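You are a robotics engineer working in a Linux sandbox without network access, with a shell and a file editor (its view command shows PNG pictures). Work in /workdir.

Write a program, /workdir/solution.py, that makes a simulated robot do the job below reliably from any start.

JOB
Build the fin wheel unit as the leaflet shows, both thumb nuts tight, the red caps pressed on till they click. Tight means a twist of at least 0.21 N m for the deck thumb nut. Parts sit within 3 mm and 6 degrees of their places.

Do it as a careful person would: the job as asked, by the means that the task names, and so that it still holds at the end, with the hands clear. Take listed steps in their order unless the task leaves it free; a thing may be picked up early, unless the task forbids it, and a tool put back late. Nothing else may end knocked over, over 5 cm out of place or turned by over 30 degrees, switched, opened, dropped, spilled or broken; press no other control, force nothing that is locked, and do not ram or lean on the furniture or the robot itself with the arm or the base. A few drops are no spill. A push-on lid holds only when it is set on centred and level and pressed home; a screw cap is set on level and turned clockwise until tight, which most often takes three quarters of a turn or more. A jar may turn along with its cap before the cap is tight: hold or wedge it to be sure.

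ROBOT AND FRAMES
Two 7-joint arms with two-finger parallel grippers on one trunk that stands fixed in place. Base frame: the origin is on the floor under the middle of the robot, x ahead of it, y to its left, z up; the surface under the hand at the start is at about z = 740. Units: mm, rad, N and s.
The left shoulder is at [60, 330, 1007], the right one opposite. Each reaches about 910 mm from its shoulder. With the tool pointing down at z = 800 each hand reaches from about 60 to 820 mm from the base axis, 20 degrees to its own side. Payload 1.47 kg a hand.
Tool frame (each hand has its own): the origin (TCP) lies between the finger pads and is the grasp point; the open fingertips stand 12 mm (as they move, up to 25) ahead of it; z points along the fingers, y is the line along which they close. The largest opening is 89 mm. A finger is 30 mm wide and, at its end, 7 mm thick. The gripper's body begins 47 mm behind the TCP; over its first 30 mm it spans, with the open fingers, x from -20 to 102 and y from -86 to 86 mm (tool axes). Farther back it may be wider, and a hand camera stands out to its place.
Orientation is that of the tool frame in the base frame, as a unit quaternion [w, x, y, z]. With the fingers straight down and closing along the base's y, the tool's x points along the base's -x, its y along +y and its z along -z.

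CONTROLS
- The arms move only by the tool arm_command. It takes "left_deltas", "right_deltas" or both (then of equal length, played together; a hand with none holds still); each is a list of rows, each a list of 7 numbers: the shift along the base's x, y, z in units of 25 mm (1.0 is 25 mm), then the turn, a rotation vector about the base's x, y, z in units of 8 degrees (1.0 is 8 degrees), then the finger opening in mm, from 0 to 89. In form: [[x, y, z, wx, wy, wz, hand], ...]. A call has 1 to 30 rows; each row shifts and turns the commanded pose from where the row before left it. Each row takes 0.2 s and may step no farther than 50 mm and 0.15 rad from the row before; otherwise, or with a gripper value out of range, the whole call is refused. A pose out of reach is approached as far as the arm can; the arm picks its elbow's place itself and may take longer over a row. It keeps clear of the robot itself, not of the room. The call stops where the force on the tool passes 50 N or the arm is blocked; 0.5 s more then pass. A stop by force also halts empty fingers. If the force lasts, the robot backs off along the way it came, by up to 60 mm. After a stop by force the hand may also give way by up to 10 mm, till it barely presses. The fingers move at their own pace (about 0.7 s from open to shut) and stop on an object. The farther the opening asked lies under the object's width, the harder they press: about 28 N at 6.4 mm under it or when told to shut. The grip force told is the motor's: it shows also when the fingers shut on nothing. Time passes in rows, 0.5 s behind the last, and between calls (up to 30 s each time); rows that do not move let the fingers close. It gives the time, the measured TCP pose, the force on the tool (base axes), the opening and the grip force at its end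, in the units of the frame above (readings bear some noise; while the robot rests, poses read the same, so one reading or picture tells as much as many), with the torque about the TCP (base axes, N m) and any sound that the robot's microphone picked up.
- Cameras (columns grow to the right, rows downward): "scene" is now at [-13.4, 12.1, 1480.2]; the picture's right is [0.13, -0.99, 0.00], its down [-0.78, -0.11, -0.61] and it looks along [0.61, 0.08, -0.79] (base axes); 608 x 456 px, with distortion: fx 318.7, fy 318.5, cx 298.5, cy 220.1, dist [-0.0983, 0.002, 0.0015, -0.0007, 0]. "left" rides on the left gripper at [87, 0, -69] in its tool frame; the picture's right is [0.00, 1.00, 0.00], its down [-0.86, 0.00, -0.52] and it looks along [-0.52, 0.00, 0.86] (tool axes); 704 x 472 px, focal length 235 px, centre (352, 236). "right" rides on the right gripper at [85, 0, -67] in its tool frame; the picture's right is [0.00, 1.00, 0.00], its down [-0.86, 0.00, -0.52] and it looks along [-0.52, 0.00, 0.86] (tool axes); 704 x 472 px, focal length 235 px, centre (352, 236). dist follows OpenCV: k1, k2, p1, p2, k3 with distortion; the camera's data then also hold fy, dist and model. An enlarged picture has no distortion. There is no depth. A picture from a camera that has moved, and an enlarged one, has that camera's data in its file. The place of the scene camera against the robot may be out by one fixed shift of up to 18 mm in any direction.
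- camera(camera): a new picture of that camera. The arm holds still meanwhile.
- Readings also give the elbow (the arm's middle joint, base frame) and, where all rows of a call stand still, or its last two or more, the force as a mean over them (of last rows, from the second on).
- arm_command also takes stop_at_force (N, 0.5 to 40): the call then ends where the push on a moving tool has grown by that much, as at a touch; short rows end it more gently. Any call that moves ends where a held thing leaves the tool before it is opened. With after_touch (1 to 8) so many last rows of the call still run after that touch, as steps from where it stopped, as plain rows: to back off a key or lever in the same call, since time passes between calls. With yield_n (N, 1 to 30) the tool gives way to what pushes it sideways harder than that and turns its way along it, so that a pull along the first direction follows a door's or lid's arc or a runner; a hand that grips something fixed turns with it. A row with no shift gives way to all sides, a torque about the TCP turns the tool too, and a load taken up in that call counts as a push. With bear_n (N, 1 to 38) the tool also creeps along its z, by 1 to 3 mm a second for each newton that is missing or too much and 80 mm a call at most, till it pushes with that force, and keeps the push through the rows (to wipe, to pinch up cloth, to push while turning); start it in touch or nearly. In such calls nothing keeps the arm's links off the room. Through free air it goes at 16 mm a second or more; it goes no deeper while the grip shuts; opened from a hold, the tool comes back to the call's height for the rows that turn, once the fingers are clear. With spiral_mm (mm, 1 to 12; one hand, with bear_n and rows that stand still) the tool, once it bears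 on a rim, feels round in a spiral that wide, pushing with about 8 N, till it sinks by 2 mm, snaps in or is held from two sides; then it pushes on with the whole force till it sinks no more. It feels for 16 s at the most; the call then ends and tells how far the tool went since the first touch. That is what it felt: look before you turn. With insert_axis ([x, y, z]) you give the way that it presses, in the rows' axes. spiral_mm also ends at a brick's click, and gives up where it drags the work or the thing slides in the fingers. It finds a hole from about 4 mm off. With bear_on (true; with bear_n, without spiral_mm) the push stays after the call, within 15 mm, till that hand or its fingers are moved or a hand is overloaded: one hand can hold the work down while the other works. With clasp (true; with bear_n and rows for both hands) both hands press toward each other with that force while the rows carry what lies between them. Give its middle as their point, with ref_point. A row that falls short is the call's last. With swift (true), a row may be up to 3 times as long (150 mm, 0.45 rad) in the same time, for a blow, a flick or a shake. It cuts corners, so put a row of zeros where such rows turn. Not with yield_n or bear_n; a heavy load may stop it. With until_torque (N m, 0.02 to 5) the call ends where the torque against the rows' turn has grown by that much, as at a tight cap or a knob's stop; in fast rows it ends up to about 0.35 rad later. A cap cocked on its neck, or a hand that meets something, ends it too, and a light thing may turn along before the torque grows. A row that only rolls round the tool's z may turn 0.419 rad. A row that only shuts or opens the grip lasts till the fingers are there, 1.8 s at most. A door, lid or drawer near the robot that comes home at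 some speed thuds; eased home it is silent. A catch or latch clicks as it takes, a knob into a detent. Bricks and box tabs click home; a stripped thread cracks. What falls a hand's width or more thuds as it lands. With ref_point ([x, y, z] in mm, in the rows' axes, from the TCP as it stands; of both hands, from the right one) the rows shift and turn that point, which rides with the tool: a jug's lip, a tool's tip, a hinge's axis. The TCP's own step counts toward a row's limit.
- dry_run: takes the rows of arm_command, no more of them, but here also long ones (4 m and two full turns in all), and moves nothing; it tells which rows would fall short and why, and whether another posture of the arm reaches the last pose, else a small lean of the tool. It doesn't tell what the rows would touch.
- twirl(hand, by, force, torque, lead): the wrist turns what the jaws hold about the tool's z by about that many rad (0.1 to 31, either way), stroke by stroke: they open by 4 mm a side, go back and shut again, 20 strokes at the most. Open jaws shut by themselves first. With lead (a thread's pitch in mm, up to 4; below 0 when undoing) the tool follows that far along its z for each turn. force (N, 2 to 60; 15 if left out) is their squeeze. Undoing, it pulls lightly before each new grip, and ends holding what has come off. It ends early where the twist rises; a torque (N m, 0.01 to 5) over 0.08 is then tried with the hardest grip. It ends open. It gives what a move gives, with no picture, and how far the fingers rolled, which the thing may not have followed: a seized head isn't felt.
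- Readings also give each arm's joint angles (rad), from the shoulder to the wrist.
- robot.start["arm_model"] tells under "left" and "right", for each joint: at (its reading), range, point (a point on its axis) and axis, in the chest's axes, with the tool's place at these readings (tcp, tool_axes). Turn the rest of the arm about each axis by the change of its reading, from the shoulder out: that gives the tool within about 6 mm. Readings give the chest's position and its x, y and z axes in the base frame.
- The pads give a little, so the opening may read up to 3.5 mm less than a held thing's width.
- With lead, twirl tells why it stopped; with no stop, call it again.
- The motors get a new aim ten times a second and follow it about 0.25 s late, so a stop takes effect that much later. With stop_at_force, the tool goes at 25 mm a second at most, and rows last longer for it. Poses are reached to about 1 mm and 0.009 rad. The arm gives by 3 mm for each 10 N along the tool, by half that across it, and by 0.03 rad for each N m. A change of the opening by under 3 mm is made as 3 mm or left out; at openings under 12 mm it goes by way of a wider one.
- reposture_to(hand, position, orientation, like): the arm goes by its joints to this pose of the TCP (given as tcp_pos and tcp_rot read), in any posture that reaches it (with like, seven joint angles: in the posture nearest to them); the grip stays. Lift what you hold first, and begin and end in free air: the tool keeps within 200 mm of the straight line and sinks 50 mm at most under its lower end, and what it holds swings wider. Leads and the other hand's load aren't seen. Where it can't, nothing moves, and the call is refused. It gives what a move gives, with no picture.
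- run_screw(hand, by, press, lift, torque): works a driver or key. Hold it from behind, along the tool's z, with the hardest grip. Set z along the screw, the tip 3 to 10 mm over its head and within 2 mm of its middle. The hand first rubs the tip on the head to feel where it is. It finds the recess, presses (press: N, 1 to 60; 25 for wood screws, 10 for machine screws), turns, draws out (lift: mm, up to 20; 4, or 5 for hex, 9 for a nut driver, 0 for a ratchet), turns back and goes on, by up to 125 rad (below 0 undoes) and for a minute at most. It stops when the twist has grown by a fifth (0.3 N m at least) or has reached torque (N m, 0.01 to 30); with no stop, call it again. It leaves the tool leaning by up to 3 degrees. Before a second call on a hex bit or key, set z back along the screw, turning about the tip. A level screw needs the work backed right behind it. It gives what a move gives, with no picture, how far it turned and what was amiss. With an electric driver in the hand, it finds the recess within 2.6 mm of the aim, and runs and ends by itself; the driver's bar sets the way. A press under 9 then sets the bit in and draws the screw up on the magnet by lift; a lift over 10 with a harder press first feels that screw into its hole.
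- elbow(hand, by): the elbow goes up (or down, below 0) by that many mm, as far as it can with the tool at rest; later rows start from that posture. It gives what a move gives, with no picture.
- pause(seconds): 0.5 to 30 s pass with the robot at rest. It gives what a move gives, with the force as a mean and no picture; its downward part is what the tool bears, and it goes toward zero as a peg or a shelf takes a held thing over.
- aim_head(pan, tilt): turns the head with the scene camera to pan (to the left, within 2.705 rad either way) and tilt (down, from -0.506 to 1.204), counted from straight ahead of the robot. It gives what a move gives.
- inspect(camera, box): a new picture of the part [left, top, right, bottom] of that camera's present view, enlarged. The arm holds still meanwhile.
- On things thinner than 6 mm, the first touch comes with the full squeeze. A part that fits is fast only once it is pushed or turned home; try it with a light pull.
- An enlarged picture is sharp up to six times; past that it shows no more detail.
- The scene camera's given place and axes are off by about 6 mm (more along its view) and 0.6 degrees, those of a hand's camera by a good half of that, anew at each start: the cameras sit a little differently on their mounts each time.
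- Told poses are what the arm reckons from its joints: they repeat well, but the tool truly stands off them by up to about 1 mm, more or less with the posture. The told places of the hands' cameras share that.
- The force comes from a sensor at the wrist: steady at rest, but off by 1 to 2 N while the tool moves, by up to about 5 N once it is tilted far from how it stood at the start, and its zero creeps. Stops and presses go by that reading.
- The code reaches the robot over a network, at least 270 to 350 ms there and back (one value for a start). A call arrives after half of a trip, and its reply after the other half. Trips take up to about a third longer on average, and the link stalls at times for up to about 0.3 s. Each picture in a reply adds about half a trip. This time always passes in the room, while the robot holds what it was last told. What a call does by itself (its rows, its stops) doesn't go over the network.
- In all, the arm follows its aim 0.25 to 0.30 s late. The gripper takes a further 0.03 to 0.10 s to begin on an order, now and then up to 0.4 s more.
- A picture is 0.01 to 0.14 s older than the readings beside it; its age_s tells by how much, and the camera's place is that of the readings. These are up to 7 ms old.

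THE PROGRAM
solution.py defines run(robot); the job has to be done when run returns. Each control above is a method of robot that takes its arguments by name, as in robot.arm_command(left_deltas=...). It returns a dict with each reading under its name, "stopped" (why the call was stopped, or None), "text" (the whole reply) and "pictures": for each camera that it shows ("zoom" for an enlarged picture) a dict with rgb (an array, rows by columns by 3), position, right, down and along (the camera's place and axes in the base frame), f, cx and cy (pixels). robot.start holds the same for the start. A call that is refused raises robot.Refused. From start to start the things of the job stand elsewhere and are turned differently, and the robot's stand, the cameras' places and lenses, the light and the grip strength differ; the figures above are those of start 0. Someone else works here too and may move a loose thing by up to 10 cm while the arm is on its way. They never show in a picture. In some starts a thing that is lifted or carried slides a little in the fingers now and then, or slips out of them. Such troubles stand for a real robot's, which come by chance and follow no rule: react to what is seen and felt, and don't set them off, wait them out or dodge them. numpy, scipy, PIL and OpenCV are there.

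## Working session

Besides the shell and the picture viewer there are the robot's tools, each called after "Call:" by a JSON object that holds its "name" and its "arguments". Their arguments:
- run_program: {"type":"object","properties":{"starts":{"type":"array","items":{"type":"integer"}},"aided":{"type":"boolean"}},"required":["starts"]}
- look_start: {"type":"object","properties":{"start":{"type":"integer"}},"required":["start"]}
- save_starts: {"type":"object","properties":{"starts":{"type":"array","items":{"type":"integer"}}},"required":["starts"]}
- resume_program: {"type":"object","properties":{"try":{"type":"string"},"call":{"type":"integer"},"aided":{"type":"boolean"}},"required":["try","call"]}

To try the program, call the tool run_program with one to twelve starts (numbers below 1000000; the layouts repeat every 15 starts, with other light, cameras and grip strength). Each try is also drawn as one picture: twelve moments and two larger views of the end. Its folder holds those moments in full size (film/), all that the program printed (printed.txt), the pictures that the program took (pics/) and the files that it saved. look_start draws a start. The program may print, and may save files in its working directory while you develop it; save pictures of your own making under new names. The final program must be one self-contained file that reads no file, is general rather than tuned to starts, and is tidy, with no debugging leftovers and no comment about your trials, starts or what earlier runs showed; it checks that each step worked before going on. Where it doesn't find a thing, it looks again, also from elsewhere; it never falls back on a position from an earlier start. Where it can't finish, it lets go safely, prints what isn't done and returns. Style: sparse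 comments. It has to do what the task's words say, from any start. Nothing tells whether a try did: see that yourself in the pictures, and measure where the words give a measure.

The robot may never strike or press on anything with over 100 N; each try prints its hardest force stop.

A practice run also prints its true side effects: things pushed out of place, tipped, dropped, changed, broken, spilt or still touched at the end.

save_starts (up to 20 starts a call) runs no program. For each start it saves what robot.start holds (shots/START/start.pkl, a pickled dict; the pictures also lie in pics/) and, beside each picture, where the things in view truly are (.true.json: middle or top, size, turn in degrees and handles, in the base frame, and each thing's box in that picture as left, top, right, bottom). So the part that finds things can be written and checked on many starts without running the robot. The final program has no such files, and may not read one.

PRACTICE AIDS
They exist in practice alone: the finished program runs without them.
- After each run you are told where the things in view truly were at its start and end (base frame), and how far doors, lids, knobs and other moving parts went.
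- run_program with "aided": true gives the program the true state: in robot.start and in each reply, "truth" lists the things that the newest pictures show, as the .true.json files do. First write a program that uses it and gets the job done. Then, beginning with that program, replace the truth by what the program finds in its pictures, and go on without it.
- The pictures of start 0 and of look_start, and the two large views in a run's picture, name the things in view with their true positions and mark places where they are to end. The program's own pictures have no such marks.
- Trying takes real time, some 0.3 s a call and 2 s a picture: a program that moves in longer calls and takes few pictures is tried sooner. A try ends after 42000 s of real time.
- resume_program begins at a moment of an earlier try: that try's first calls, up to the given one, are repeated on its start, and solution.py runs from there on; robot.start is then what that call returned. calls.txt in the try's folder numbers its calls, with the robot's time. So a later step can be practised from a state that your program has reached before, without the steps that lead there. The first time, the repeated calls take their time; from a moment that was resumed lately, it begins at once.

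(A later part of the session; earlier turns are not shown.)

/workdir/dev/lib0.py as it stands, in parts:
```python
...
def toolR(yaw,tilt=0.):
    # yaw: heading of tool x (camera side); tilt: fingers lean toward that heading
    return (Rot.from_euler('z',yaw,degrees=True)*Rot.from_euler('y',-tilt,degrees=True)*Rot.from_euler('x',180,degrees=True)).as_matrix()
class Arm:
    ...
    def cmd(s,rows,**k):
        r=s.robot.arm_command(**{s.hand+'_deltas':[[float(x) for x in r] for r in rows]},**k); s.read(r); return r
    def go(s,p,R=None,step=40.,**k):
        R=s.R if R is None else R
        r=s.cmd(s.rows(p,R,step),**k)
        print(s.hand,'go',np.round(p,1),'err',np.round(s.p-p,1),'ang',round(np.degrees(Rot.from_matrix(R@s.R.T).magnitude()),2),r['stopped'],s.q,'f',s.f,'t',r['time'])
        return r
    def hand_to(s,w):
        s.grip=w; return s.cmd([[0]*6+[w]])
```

View /workdir/runs/005_start6/film.png

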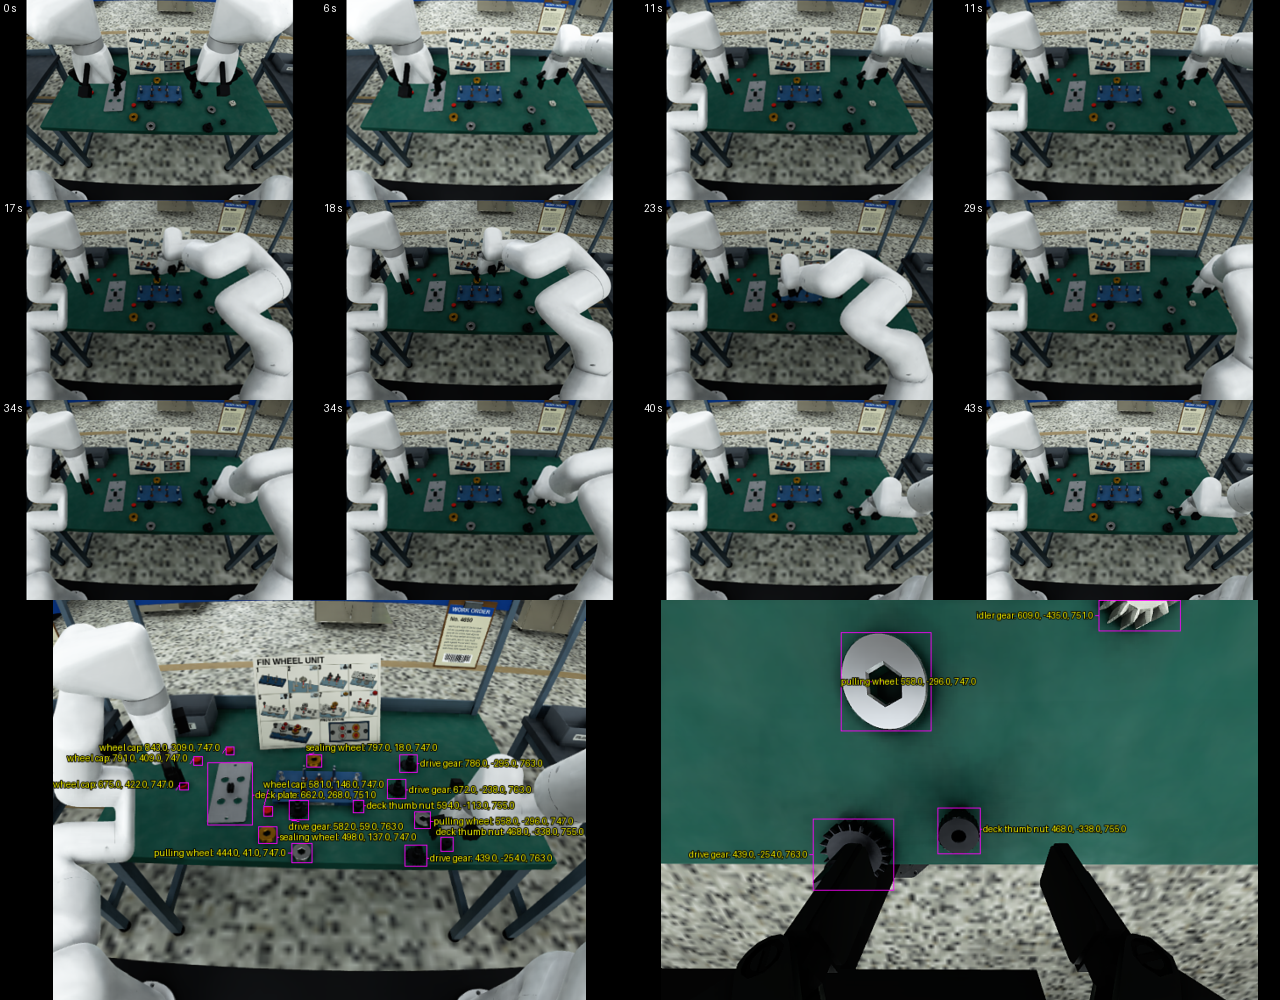

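```bash
cd /workdir; python3 -c "
import cv2,numpy as np
ims=[cv2.imread(f'runs/005_start6/pics/{i:03d}_zoom.png') for i in (16,19,23,28,32,34)]
ims=[(255*(i/255.)**0.7).astype('u1') for i in ims]
cv2.imwrite('pics/c.png',np.vstack([np.hstack(ims[i:i+2]) for i in (0,2,4)]))
"; cat runs/005_start6/pics/016_zoom.json
```

```text
{"position": [726.9, 0.6, 983.8], "right": [0.4219, -0.9066, 0.0], "down": [-0.8462, -0.3938, 0.3589], "along": [-0.3253, -0.1514, -0.9334], "f": 470.5, "cx": 352.0, "cy": 236.0, "age_s": 0.015}
```

View /workdir/pics/c.png

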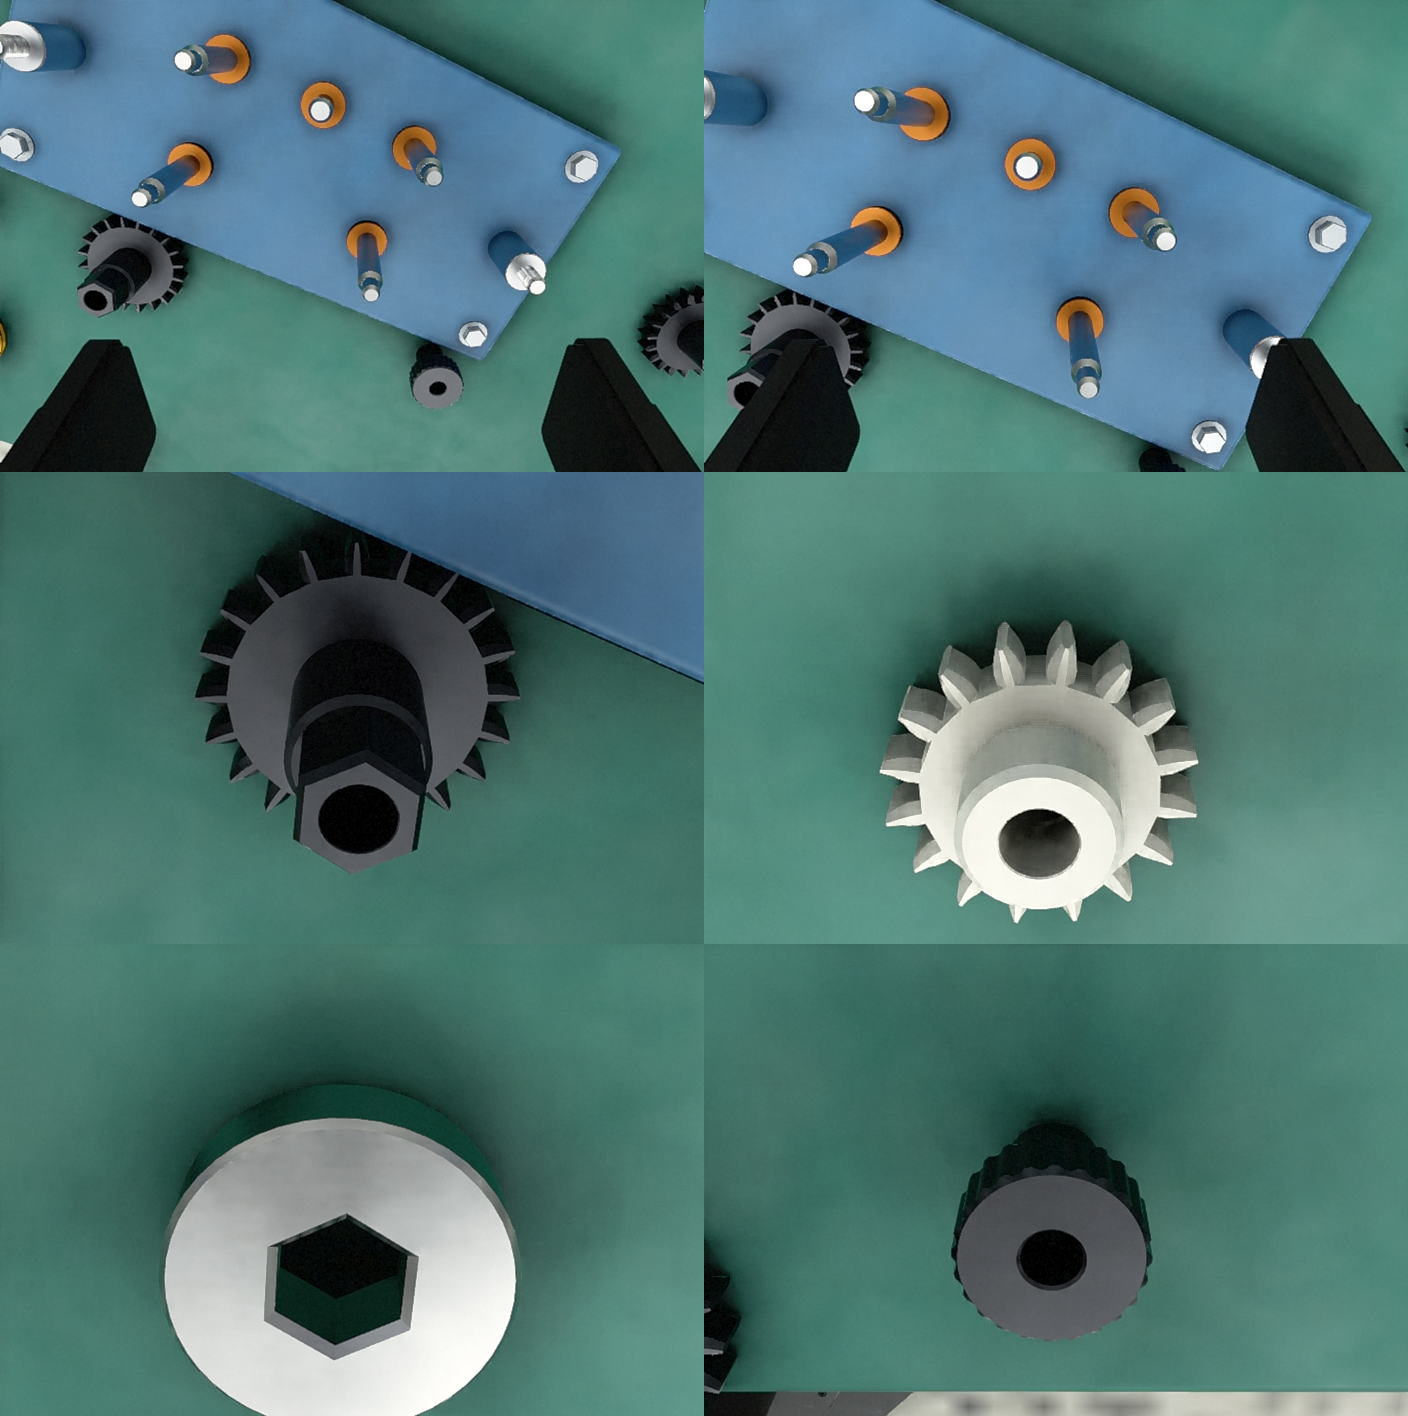

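```bash
cd /workdir; cat dev/lib0.py > solution.py; cat >> solution.py <<'E'
def run(robot):
    L=Arm(robot,'left'); R=Arm(robot,'right')
    R.go([500,-330,1000],toolR(100))
    R.go([560,-330,950],toolR(20))
    L.go([500,330,1000],toolR(-100))
    L.go([560,330,950],toolR(-20))
    robot.camera(camera='scene')
    for A,s in ((R,1),(L,-1)):
        for p,y,t in (([690,10,900],0,20),([650,10,880],s*25,25),([690,10,860],s*80,0),([680,10,860],-s*70,0),([670,10,900],0,10)):
            A.go(p,toolR(y,t)); robot.inspect(camera=A.hand,box=[176,118,528,354])
        A.go([560,-s*330,950],toolR(s*20))
    # side views
    R.go([620,-330,900],toolR(100)); R.go([620,-100,900],toolR(180))
    R.go([620,10,830],toolR(180,-0)); robot.inspect(camera='right',box=[176,118,528,354])
    R.go([600,-30,850],toolR(180,-25)); robot.inspect(camera='right',box=[176,118,528,354])
    R.go([560,-240,850],toolR(180,-25)); robot.inspect(camera='right',box=[176,118,528,354])
    R.go([520,-435,850],toolR(180,-25)); robot.inspect(camera='right',box=[176,118,528,354])
    R.go([560,-330,900],toolR(90,0))
    L.go([640,268,880],toolR(0,20))
    robot.inspect(camera='left',box=[117,78,587,393])
    L.go([660,268,830],toolR(-80,0))
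    robot.inspect(camera='left',box=[176,118,528,354])
    L.go([675,422,830],toolR(0,10))
    L.go([675,422,790],toolR(0,10))
    robot.inspect(camera='left',box=[264,200,440,318])
    L.go([560,420,800],toolR(0,0))
    for i in range(4): L.go([560,420,800],toolR(0,0))
    for d in (.2,.2,.2,.2,.2,-.2,-.2,-.2,-.2,-.2,.5,.5,-.5,-.5,0,0):
        L.cmd([[0,d/25,0,0,0,0,89]]); print(d,L.p,L.last['left_tcp_rot'])
    for w in (89,70,55,49,40,28,20,10,0):
        L.hand_to(w); L.go([560,420,775],toolR(0,0)); r=L.go([560,420,745],toolR(0,0),step=1.5,stop_at_force=3)
        print('TIP',w,L.w,L.p,L.f); L.go([560,420,775],toolR(0,0))
    L.go([560,100,900],toolR(-90,0))
    robot.inspect(camera='scene',box=[130,60,370,240])
    L.hand_to(89);L.go([560,100,900],toolR(0,0))
    robot.inspect(camera='scene',box=[130,60,370,240])
    L.go([560,100,900],toolR(0,0))
    R.go([560,-100,900],toolR(90,0))
    R.go([560,-200,900],toolR(-90,-40))
    robot.camera(camera='right')
E
```

```text
(no output)
```

Call:
{"name": "run_program", "arguments": {"starts": [6], "aided": true}}

```text
start 6: the program ran to its end; ended at 184 s after 111 calls; force stops 0; side effects: none; picture: runs/006_start6/film.png
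truly, at the start (base frame, mm): drive gear middle [582.0, 59.0, 763.0], turned -11.0 degrees; pulling wheel middle [558.0, -296.0, 747.0], turned -155.0 degrees; drive gear middle [439.0, -254.0, 763.0], turned -92.0 degrees; sealing wheel middle [498.0, 137.0, 747.0], turned -31.0 degrees; drive gear middle [786.0, -295.0, 763.0], turned -82.0 degrees; pulling wheel middle [444.0, 41.0, 747.0], turned 150.0 degrees; drive gear middle [672.0, -238.0, 763.0], turned -100.0 degrees; sealing wheel middle [797.0, 18.0, 747.0], turned -111.0 degrees; idler gear middle [609.0, -435.0, 751.0], turned -32.0 degrees; deck plate middle [662.0, 268.0, 751.0], turned 4.0 degrees; wheel cap middle [791.0, 409.0, 747.0], turned -9.0 degrees; wheel cap middle [581.0, 146.0, 747.0], turned -4.0 degrees; wheel cap middle [675.0, 422.0, 747.0], turned 129.0 degrees; wheel cap middle [843.0, 309.0, 747.0], turned 84.0 degrees; deck thumb nut middle [594.0, -113.0, 755.0], turned -68.0 degrees; deck thumb nut middle [468.0, -338.0, 755.0], turned -26.0 degrees
truly, at the end (base frame, mm): drive gear middle [582.0, 59.0, 763.0], turned -11.0 degrees; pulling wheel middle [558.0, -296.0, 747.0], turned -155.0 degrees; drive gear middle [439.0, -254.0, 763.0], turned -92.0 degrees; sealing wheel middle [498.0, 137.0, 747.0], turned -31.0 degrees; drive gear middle [786.0, -295.0, 763.0], turned -82.0 degrees; pulling wheel middle [444.0, 41.0, 747.0], turned 150.0 degrees; drive gear middle [672.0, -238.0, 763.0], turned -100.0 degrees; sealing wheel middle [797.0, 18.0, 747.0], turned -111.0 degrees; idler gear middle [609.0, -435.0, 751.0], turned -32.0 degrees; deck plate middle [662.0, 268.0, 751.0], turned 4.0 degrees; wheel cap middle [791.0, 409.0, 747.0], turned -9.0 degrees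; wheel cap middle [581.0, 146.0, 747.0], turned -4.0 degrees; wheel cap middle [675.0, 422.0, 747.0], turned 129.0 degrees; wheel cap middle [843.0, 309.0, 747.0], turned 84.0 degrees; deck thumb nut middle [594.0, -113.0, 755.0], turned -68.0 degrees; deck thumb nut middle [468.0, -338.0, 755.0], turned -26.0 degrees
 [560 420 775] err [ 0.  -0.4  0.6] ang 0.41 None [0.218, 0.456, -0.403, 2.086, 0.283, 0.651, -0.367] f [-0.1 -0.2  0.2] t 148.8
left go [560 420 745] err [ 0.2 -0.1 20.4] ang 0.26 stopped in row 9 (left hand): the force on the tool changed by as much as was asked; the commanded pose now lies on the row's line, as far along as the tool got [0.206, 0.478, -0.389, 2.084, 0.295, 0.63, -0.386] f [ 0.  -0.3  0.5] t 151.5
TIP 20 19.9 [560.2 419.9 765.4] [ 0.  -0.3  0.5]
left go [560 420 775] err [-0.3  0.2 -0.1] ang 0.36 None [0.204, 0.456, -0.393, 2.084, 0.29, 0.653, -0.386] f [-0.1 -0.4  0.2] t 152.6
left go [560 420 775] err [-0.3  0.2 -0.1] ang 0.32 None [0.213, 0.456, -0.398, 2.086, 0.281, 0.649, -0.372] f [ 0.1 -0.3  0. ] t 155.0
left go [560 420 745] err [ 0.3 -0.2 20.3] ang 0.26 stopped in row 9 (left hand): the force on the tool changed by as much as was asked; the commanded pose now lies on the row's line, as far along as the tool got [0.204, 0.478, -0.386, 2.084, 0.295, 0.63, -0.38] f [ 0.2 -0.4  0.3] t 157.6
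TIP 10 10.1 [560.3 419.8 765.3] [ 0.2 -0.4  0.3]
left go [560 420 775] err [-1.3  0.7 -0.1] ang 0.5 None [0.202, 0.452, -0.391, 2.089, 0.286, 0.649, -0.387] f [-0.1  0.2  0. ] t 158.7
left go [560 420 775] err [ 0.2  0.1 -0.7] ang 0.43 None [0.209, 0.457, -0.394, 2.086, 0.281, 0.648, -0.37] f [ 0.1 -0.2  0.3] t 161.1
left go [560 420 745] err [ 0.8 -0.5 19.5] ang 0.34 stopped in row 9 (left hand): the force on the tool changed by as much as was asked; the commanded pose now lies on the row's line, as far along as the tool got [0.201, 0.48, -0.382, 2.082, 0.293, 0.627, -0.377] f [ 0.2 -0.2  0.6] t 163.7
TIP 0 0.0 [560.8 419.5 764.5] [ 0.2 -0.2  0.6]
left go [560 420 775] err [0.1 0.6 0.1] ang 0.28 None [0.201, 0.457, -0.389, 2.08, 0.279, 0.658, -0.379] f [ 0.  -0.4  0.4] t 164.9
left go [560 100 900] err [ 0.1  0.2 -0.9] ang 0.23 None [0.435, 0.33, -0.005, 1.817, 0.0, 0.993, -1.141] f [ 0.  -0.1  0.6] t 168.1
left go [560 100 900] err [-0.4  0.3  0.5] ang 0.28 None [0.641, 0.335, -0.236, 1.817, 0.094, 0.998, 0.367] f [ 0.  -0.3 -0.1] t 173.6
left go [560 100 900] err [-0.4  0.2  0.6] ang 0.34 None [0.641, 0.335, -0.236, 1.817, 0.093, 0.998, 0.363] f [ 0.  -0.2  0.1] t 175.1
right go [ 560 -100  900] err [ 0.2  0.  -0.4] ang 0.34 None [-0.387, 0.524, 0.97, 1.792, -0.489, 1.086, -0.81] f [ 0.4  0.  -0.1] t 177.2
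right go [ 560 -200  900] err [-0.6  3.  -0.4] ang 0.47 None [-0.525, 0.288, 0.578, 2.053, 0.686, 0.944, 1.155] f [-0.1  0.2  0. ] t 183.4
```

```bash
cd /workdir; cut -c1-130 runs/006_start6/printed.txt | sed -n 1,52p; grep TIP runs/006_start6/printed.txt; ls runs/006_start6/pics/*.png; python3 -c "
import cv2,numpy as np,glob
fs=sorted(glob.glob('runs/006_start6/pics/*.png'))[14:]
ims=[cv2.resize(cv2.imread(f),(704,472)) for f in fs]
ims=[(255*(i/255.)**0.7).astype('u1') for i in ims]
while len(ims)%2: ims.append(ims[0]*0)
cv2.imwrite('pics/c.png',np.vstack([np.hstack(ims[i:i+2]) for i in (0,2,4)]))
cv2.imwrite('pics/d.png',np.vstack([np.hstack(ims[i:i+2]) for i in range(6,len(ims),2)]))
"
```

```text
right go [ 500 -330 1000] err [ 0.3 -1.4  0.3] ang 0.43 None [0.696, -0.148, -0.661, 2.07, -0.096, 1.194, -1.665] f [0.  0.1 0. ] 
right go [ 560 -330  950] err [-0.2  0.3  0.9] ang 0.44 None [0.62, 0.145, -0.648, 1.948, 0.093, 1.084, -0.419] f [0.2 0.1 0.1] t 
left go [ 500  330 1000] err [0.7 0.2 0.1] ang 0.23 None [0.546, -0.136, -0.518, 2.075, -0.077, 1.185, -1.682] f [ 0.3 -0.3  0. ] 
left go [560 330 950] err [-0.1  0.8  1. ] ang 0.46 None [0.485, 0.126, -0.51, 1.958, 0.07, 1.068, -0.4] f [0.1 0.  0.4] t 11.6
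right go [690  10 900] err [-0.5  0.4 -0.3] ang 0.35 None [0.916, 0.777, -0.55, 1.333, 0.265, 0.817, 0.401] f [0.1 0.1 0.1] t 14.9
right go [650  10 880] err [ 0.1 -0.2 -0.3] ang 0.13 None [0.85, 0.572, -0.363, 1.721, 0.295, 0.457, -0.089] f [0.2 0.  0.1] t 17.
right go [690  10 860] err [ 0.1 -0.5 -0.8] ang 0.49 None [0.522, 1.166, -0.11, 0.541, 0.112, 1.438, -0.93] f [ 0.1  0.4 -0.2] t 2
right go [680  10 860] err [0.4 0.7 0.3] ang 0.53 None [0.684, 1.089, -0.489, 0.74, 0.445, 1.382, 1.581] f [0.  0.2 0. ] t 25.7
right go [670  10 900] err [-0.7 -0.5 -0.5] ang 0.32 None [0.763, 0.782, -0.363, 1.192, 0.19, 1.056, 0.433] f [0.  0.5 0.1] t 28.8
right go [ 560 -330  950] err [ 0.1 -1.1 -0.9] ang 0.32 None [0.471, 0.131, -0.497, 1.955, 0.075, 1.072, -0.403] f [ 0.2  0.1 -0.1
left go [690  10 900] err [ 0.6 -0.3 -0.1] ang 0.32 None [0.829, 0.714, -0.442, 1.395, 0.162, 0.782, 0.428] f [ 0.4 -0.1  0.9] t 3
left go [650  10 880] err [-1.4 -0.2 -1. ] ang 0.17 None [0.728, 0.524, -0.248, 1.775, 0.195, 0.431, -0.058] f [ 0.2 -0.4  0.2] t 
left go [690  10 860] err [0.7 0.1 0.9] ang 0.19 None [0.478, 1.047, -0.023, 0.749, 0.021, 1.346, -0.935] f [ 0.2 -0.7  0.2] t 40.
left go [680  10 860] err [-0.6  0.  -0.4] ang 0.26 None [0.682, 1.007, -0.449, 0.887, 0.393, 1.314, 1.552] f [-0.1 -0.4 -0.2] t 4
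left go [670  10 900] err [ 0.3  0.1 -0.1] ang 0.19 None [0.707, 0.728, -0.298, 1.269, 0.136, 1.014, 0.431] f [ 0.6 -0.4  0.2] t 4
left go [560 330 950] err [-1.1 -1.   0.5] ang 0.12 None [0.374, 0.12, -0.386, 1.955, 0.049, 1.075, -0.382] f [-0.2 -0.5  0.3] t 5
right go [ 620 -330  900] err [1.4 0.5 0.4] ang 0.12 None [0.298, 0.382, -0.344, 1.763, 0.152, 1.019, -1.847] f [0.2 0.1 0.2] t 54
right go [ 620 -100  900] err [ 0.1 -1.1  0.9] ang 0.16 None [0.415, 0.513, -0.035, 1.534, 0.021, 1.096, -2.765] f [0.3 0.  0. ] t
right go [620  10 830] err [-0.4  0.5 -0.1] ang 0.11 None [0.536, 0.778, 0.014, 1.309, -0.012, 1.054, -2.588] f [0.  0.1 0.1] t 60
right go [600 -30 850] err [ 0.4 -0.2  0.1] ang 0.55 None [0.777, 0.442, -0.255, 1.969, -0.337, 0.384, -2.285] f [-0.3  0.2  0.3] 
right go [ 560 -240  850] err [0.7 0.5 0.1] ang 0.37 None [0.396, 0.129, -0.23, 2.442, -0.274, 0.155, -2.709] f [0.  0.2 0. ] t 65
right go [ 520 -435  850] err [ 0.1  0.  -0.2] ang 0.18 None [-1.714, 0.239, 1.374, 2.557, -0.517, 0.143, -3.04] f [0.3 0.2 0.1] t
right go [ 560 -330  900] err [-0.4 -0.4  0. ] ang 0.18 None [-0.96, 0.312, 1.03, 2.026, -0.323, 0.974, -1.335] f [ 0.   0.2 -0.1]
left go [640 268 880] err [ 0.1  0.2 -0.5] ang 0.3 None [0.511, 0.307, -0.408, 2.073, 0.168, 0.449, 0.007] f [-0.1  0.1  0.2] t 74
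left go [660 268 830] err [0.3 1.5 0.7] ang 0.02 None [0.169, 0.593, -0.086, 1.623, 0.059, 0.927, -1.335] f [ 0.2 -0.4  0.3] t 78.
left go [675 422 830] err [ 0.  -0.3 -0.7] ang 0.4 None [0.161, 0.579, -0.363, 1.744, 0.347, 0.698, -0.386] f [ 0.4 -0.1  0.4] t 8
left go [675 422 790] err [1.2 1.  2.3] ang 0.26 None [0.14, 0.649, -0.333, 1.745, 0.375, 0.63, -0.4] f [ 0.4 -0.1  0.5] t 83.1
left go [560 420 800] err [-0.9 -1.7 -1.2] ang 0.43 None [0.255, 0.405, -0.445, 2.084, 0.274, 0.705, -0.37] f [ 0.  -0.3  0.2] t 8
left go [560 420 800] err [-0.3  1.  -0.8] ang 0.28 None [0.257, 0.408, -0.452, 2.079, 0.262, 0.71, -0.361] f [ 0.4 -0.3  0.1] t 8
left go [560 420 800] err [-0.3 -0.3  0.1] ang 0.43 None [0.258, 0.407, -0.45, 2.079, 0.26, 0.712, -0.367] f [ 0.2 -0.5  0.1] t 87
left go [560 420 800] err [ 0.7 -0.2 -0.1] ang 0.28 None [0.251, 0.41, -0.447, 2.072, 0.272, 0.717, -0.368] f [-0.1 -0.3  0. ] t 8
left go [560 420 800] err [-0.3 -0.1  0.4] ang 0.28 None [0.251, 0.407, -0.447, 2.077, 0.271, 0.716, -0.368] f [-0.1 -0.6  0.2] t 
0.2 [559.7 419.9 800.3] [0.002, 1.0, 0.001, -0.001]
0.2 [559.7 420.8 800.1] [0.002, 1.0, 0.001, -0.001]
0.2 [559.7 420.7 800.1] [0.002, 1.0, 0.001, -0.001]
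0.2 [559.7 420.7 800.1] [0.002, 1.0, 0.001, -0.001]
0.2 [559.7 420.7 800.1] [0.002, 1.0, 0.001, -0.001]
-0.2 [559.7 420.7 800.1] [0.002, 1.0, 0.001, -0.001]
-0.2 [559.7 420.7 800.1] [0.002, 1.0, 0.001, -0.001]
-0.2 [559.7 420.7 800.1] [0.002, 1.0, 0.001, -0.001]
-0.2 [559.7 420.7 800.1] [0.002, 1.0, 0.001, -0.001]
-0.2 [559.7 419.8 800. ] [0.002, 1.0, 0.001, -0.001]
0.5 [559.7 420.9 800.1] [0.002, 1.0, 0.001, -0.001]
0.5 [559.7 420.7 800.1] [0.002, 1.0, 0.001, -0.001]
-0.5 [559.7 420.8 800.1] [0.002, 1.0, 0.001, -0.001]
-0.5 [559.8 420.  800.1] [0.002, 1.0, 0.001, -0.001]
0 [559.7 420.  800.1] [0.002, 1.0, 0.001, -0.001]
0 [559.7 420.1 800.1] [0.002, 1.0, 0.001, -0.001]
left go [560 420 775] err [-0.2  0.8  0.7] ang 0.32 None [0.236, 0.459, -0.422, 2.086, 0.298, 0.651, -0.387] f [ 0.1 -0.2  0.6] t 
left go [560 420 745] err [ 0.  -0.3  7.5] ang 0.32 stopped in row 17 (left hand): the force on the tool changed by as much as was
TIP 89 88.8 [560.  419.7 752.5] [ 0.2 -0.6  0.9]
left go [560 420 775] err [-0.1  0.2  0.3] ang 0.49 None [0.222, 0.461, -0.412, 2.077, 0.3, 0.667, -0.391] f [ 0.4 -0.5  0.4] t 11
TIP 89 88.8 [560.  419.7 752.5] [ 0.2 -0.6  0.9]
TIP 70 69.9 [559.9 420.  758.9] [ 0.  -0.1  0.4]
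TIP 55 54.8 [560.2 420.4 762.1] [ 0.3 -0.8  0.4]
TIP 49 48.7 [560.7 420.1 763.2] [ 0.  -0.2  0.2]
TIP 40 39.9 [559.6 420.  764.3] [-0.2 -0.6  0.3]
TIP 28 27.9 [560.1 419.6 765.3] [ 0.3 -0.4  0.6]
TIP 20 19.9 [560.2 419.9 765.4] [ 0.  -0.3  0.5]
TIP 10 10.1 [560.3 419.8 765.3] [ 0.2 -0.4  0.3]
TIP 0 0.0 [560.8 419.5 764.5] [ 0.2 -0.2  0.6]
runs/006_start6/pics/000_left.png
runs/006_start6/pics/000_right.png
runs/006_start6/pics/000_scene.png
runs/006_start6/pics/007_scene.png
runs/006_start6/pics/009_zoom.png
runs/006_start6/pics/012_zoom.png
runs/006_start6/pics/014_zoom.png
runs/006_start6/pics/017_zoom.png
runs/006_start6/pics/019_zoom.png
runs/006_start6/pics/023_zoom.png
runs/006_start6/pics/025_zoom.png
runs/006_start6/pics/028_zoom.png
runs/006_start6/pics/031_zoom.png
runs/006_start6/pics/033_zoom.png
runs/006_start6/pics/040_zoom.png
runs/006_start6/pics/042_zoom.png
runs/006_start6/pics/045_zoom.png
runs/006_start6/pics/047_zoom.png
runs/006_start6/pics/051_zoom.png
runs/006_start6/pics/054_zoom.png
runs/006_start6/pics/057_zoom.png
runs/006_start6/pics/128_zoom.png
runs/006_start6/pics/132_zoom.png
runs/006_start6/pics/137_right.png
```

View /workdir/pics/c.png

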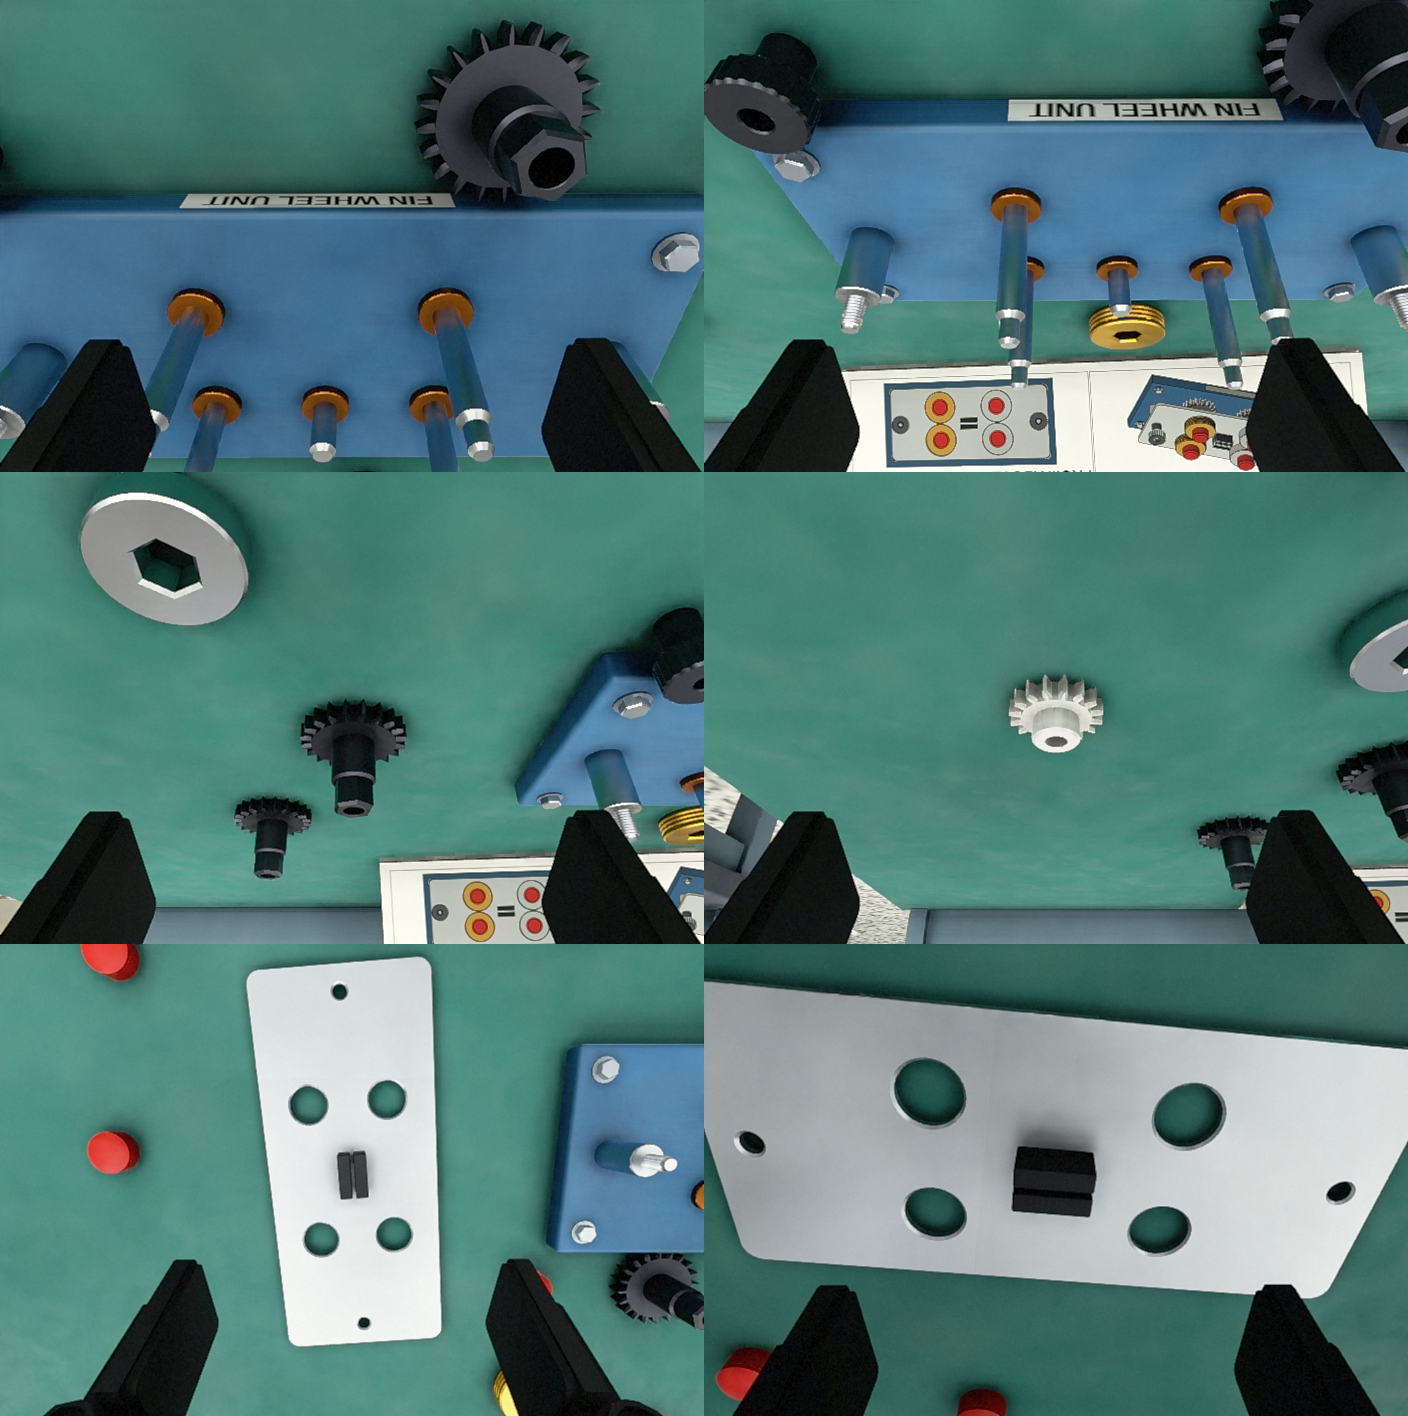

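View /workdir/pics/d.png

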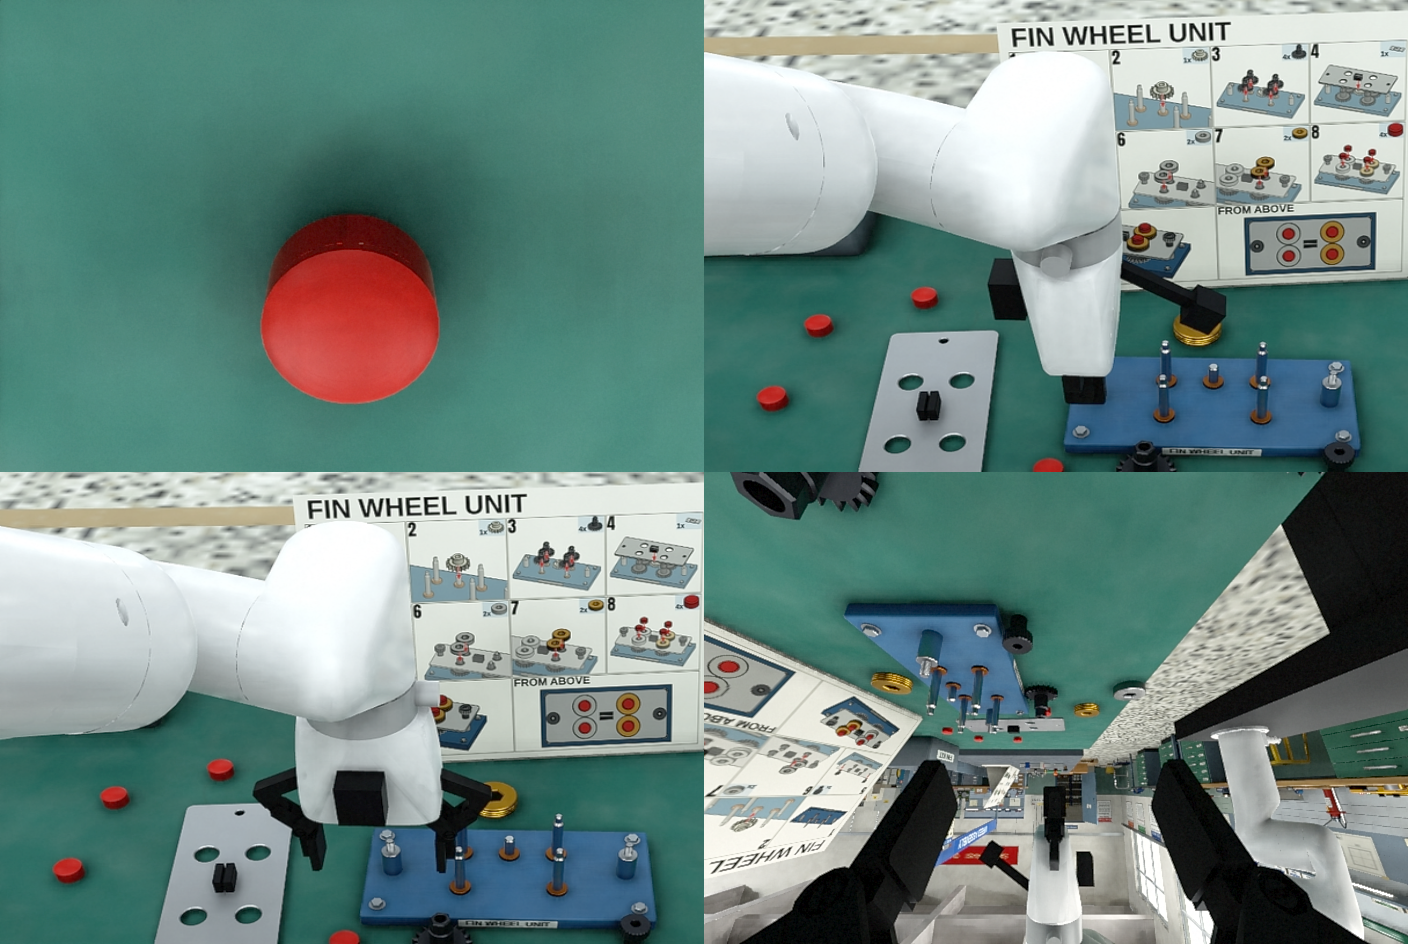

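```bash
cd /workdir; cat > dev/v0.py <<'E'
import numpy as np, cv2, json, glob
from scipy.spatial.transform import Rotation as Rot
from scipy.optimize import least_squares
def load(f):
    p={k:(np.array(v) if isinstance(v,list) else v) for k,v in json.load(open(f[:-4]+'.json')).items()}
    p['rgb']=cv2.imread(f)[...,::-1].copy(); return p
def proj(p,X):
    d=np.asarray(X,float)-p['position']; z=d@p['along']
    return np.stack([p['f']*(d@p['right'])/z+p['cx'],p['f']*(d@p['down'])/z+p['cy']],-1)
def ortho(p,c,half,res=.2):
    a=np.arange(-half,half+res/2,res)
    G=np.stack([c[0]-a[:,None]+0*a,c[1]-a[None,:]+0*a[:,None],np.full((len(a),len(a)),c[2])],-1)
    uv=proj(p,G).astype('f4')
    return cv2.remap(p['rgb'],uv[...,0],uv[...,1],cv2.INTER_CUBIC)
E
cat > dev/t1.py <<'E'
import sys; sys.path.insert(0,'dev')
from v0 import *
fs=sorted(glob.glob('runs/006_start6/pics/*zoom.png'))[:10]
rows=[]
for f in fs:
    p=load(f); g=p['rgb'].min(2)
    m=(g>200).astype('u1'); m=cv2.morphologyEx(m,cv2.MORPH_OPEN,cv2.getStructuringElement(cv2.MORPH_ELLIPSE,(7,7)))
    n,l,s,c=cv2.connectedComponentsWithStats(m)
    rows.append(cv2.resize(p['rgb'][...,::-1],None,fx=.75,fy=.75))
cv2.imwrite('pics/c.png',np.vstack([np.hstack(rows[i:i+3]) for i in (0,3,6)]))
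# triangulate by hand
a,b=load('runs/005_start6/pics/016_zoom.png'),load('runs/005_start6/pics/019_zoom.png')
def ray(p,u,v):
    d=p['along']+p['right']*(u-p['cx'])/p['f']+p['down']*(v-p['cy'])/p['f']; return d/np.linalg.norm(d)
def tri(obs):
    A=0;B=0
    for p,u,v in obs:
        d=ray(p,u,v); M=np.eye(3)-np.outer(d,d); A=A+M; B=B+M@p['position']
    return np.linalg.solve(A,B)
for x,y in (((183,60),(863,100)),((140,198),(803,266)),((320,109),(1026,167)),((433,177),(1165,241)),((372,294),(1088,389)),((227,59),(926,113)),((190,164),(877,231)),((323,104),(1030,164))):
    print(tri([(a,*x),(b,y[0]-704,y[1])]).round(1))
E
python3 dev/t1.py
```

```text
[700.6  52.4 813.3]
[649.   50.2 818.7]
[697.5   4.7 743.4]
[699.7 -47.3 805.6]
[667.3 -33.  857.5]
[700.3  53.8 744.3]
[642.1  55.3 740.6]
[698.1   4.4 722.9]
```

View /workdir/pics/c.png

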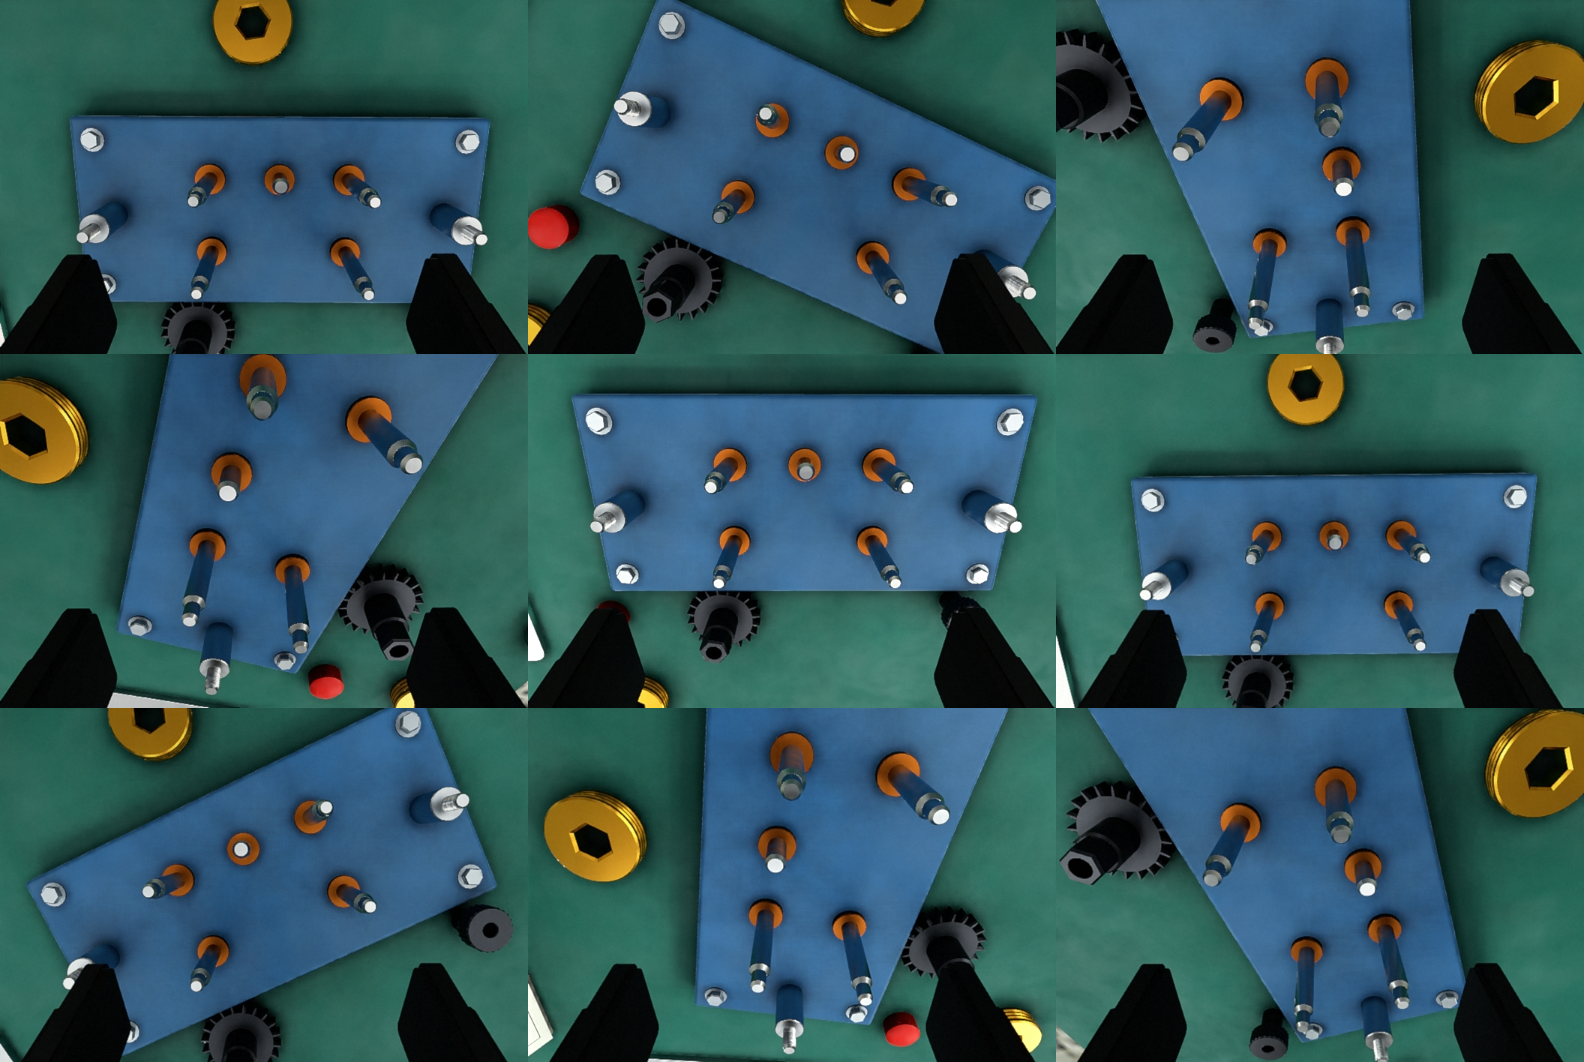

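```bash
cd /workdir; cat > dev/t2.py <<'E'
import sys; sys.path.insert(0,'dev')
from v0 import *
from scipy.ndimage import map_coordinates, gaussian_filter, gaussian_filter1d
fs=sorted(glob.glob('runs/006_start6/pics/*zoom.png'))[:12]
P=[load(f) for f in fs]; hand=[0]*5+[1]*5+[0,0]
bc=np.array([680.,5.])
feats=[]
for x,y in ((25,45),(25,-45),(-25,45),(-25,-45),(25,0)): feats.append(['collar',np.array([bc[0]+x,bc[1]+y,755.]),10.])
for x,y in ((25,45),(25,-45),(-25,45),(-25,-45)): feats.append(['tip',np.array([bc[0]+x,bc[1]+y,813.]),2.8])
feats.append(['tip',np.array([bc[0]+25,bc[1],775.]),3.6])
for y in (110,-110): feats.append(['post',np.array([bc[0],bc[1]+y,781.]),10.]); feats.append(['tip',np.array([bc[0],bc[1]+y,799.]),3.])
def chan(im,k):
    im=im.astype('f4')
    return im[...,0]-im[...,2]*.5 if k=='collar' else im[...,0]
def circ(p,c,r,k,search):
    res=.2; half=r+search+2
    o=gaussian_filter(chan(ortho(p,c,half,res),k),1)
    gy,gx=np.gradient(o); n=len(o); m=(n-1)/2
    a=np.linspace(0,2*np.pi,60,endpoint=False)
    K=int(r/res)+2; kx=np.zeros((2*K+1,)*2,'f4'); ky=kx.copy()
    for t in a:
        i,j=int(round(K+r/res*np.sin(t))),int(round(K+r/res*np.cos(t))); kx[i,j]-=np.cos(t); ky[i,j]-=np.sin(t)
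    g=np.hypot(gx,gy)+3
    S=cv2.filter2D(gx/g,-1,kx)+cv2.filter2D(gy/g,-1,ky)
    yy,xx=np.mgrid[:n,:n]; S[np.hypot(yy-m,xx-m)*res>search]=-1e9
    i,j=np.unravel_index(S.argmax(),S.shape); sc=S[i,j]/60
    x=np.array([j,i,r/res],float)
    for it in range(2):
        d=np.arange(-4,4.1,.25); rr=x[2]+d
        pr=map_coordinates(o,[x[1]+np.sin(a)[:,None]*rr,x[0]+np.cos(a)[:,None]*rr],order=3)
        g=-np.gradient(pr,axis=1); e=rr[g.argmax(1)]; w=g.max(1); w=np.clip(w/np.percentile(w,60),0,1)
        px,py=x[0]+np.cos(a)*e,x[1]+np.sin(a)*e
        x=least_squares(lambda x:w*(np.hypot(px-x[0],py-x[1])-x[2]),x,loss='cauchy',f_scale=.4).x
    return np.array([c[0]-(x[1]-m)*res,c[1]-(x[0]-m)*res,c[2]]),x[2]*res,sc
# camera corrected
def corr(p,h):
    B=np.stack([p['right'],p['down'],p['along']],1); B2=B@Rot.from_rotvec(h[3:]).as_matrix()
    return dict(p,position=p['position']+B@h[:3],right=B2[:,0],down=B2[:,1],along=B2[:,2])
H=np.zeros((2,6)); 
for rnd,search in enumerate((9,4,1.5,1.5)):
    obs=[]; rad={}
    for i,p in enumerate(P):
        q=corr(p,H[hand[i]])
        for j,(k,c,r) in enumerate(feats):
            uv=proj(q,c)
            if not(10<uv[0]<694 and 10<uv[1]<462): continue
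            if uv[1]>330 and not 170<uv[0]<530: continue
            X,rr,sc=circ(q,c,r,k,search)
            if sc>.45: obs.append((i,j,proj(q,X))); rad.setdefault(j,[]).append(rr)
    def f(x):
        Hh=x[:12].reshape(2,6); F=x[12:].reshape(-1,3); Q=[corr(p,Hh[hand[i]]) for i,p in enumerate(P)]
        return np.concatenate([(proj(Q[i],F[j])-uv)*np.linalg.norm(F[j]-Q[i]['position'])/Q[i]['f'] for i,j,uv in obs]+[(Hh/[5,5,5,.01,.01,.01]).ravel()*.2])
    s=least_squares(f,np.concatenate([H.ravel()]+[c for _,c,_ in feats]),loss='soft_l1',f_scale=.4,x_scale='jac')
    H=s.x[:12].reshape(2,6)
    for j,c in enumerate(s.x[12:].reshape(-1,3)): feats[j][1]=c; feats[j][2]=np.median(rad[j])
    print(len(obs),np.median(np.abs(s.fun)),H[:,:3].round(2),np.degrees(H[:,3:]).round(2))
for k,c,r in feats: print(k,c.round(2),round(r,2))
res=s.fun[:2*len(obs)].reshape(-1,2)
for i in range(len(P)):
    e=res[[o[0]==i for o in obs]]; print(i,len(e),np.median(e,0).round(2),np.median(abs(e-np.median(e,0)),0).round(2))
np.save('dev/H6.npy',H)
E
python3 dev/t2.py
```

```text
Traceback (most recent call last):
  File "/workdir/dev/t2.py", line 55, in <module>
    for j,c in enumerate(s.x[12:].reshape(-1,3)): feats[j][1]=c; feats[j][2]=np.median(rad[j])
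                                                                                       ~~~^^^
KeyError: 12
```

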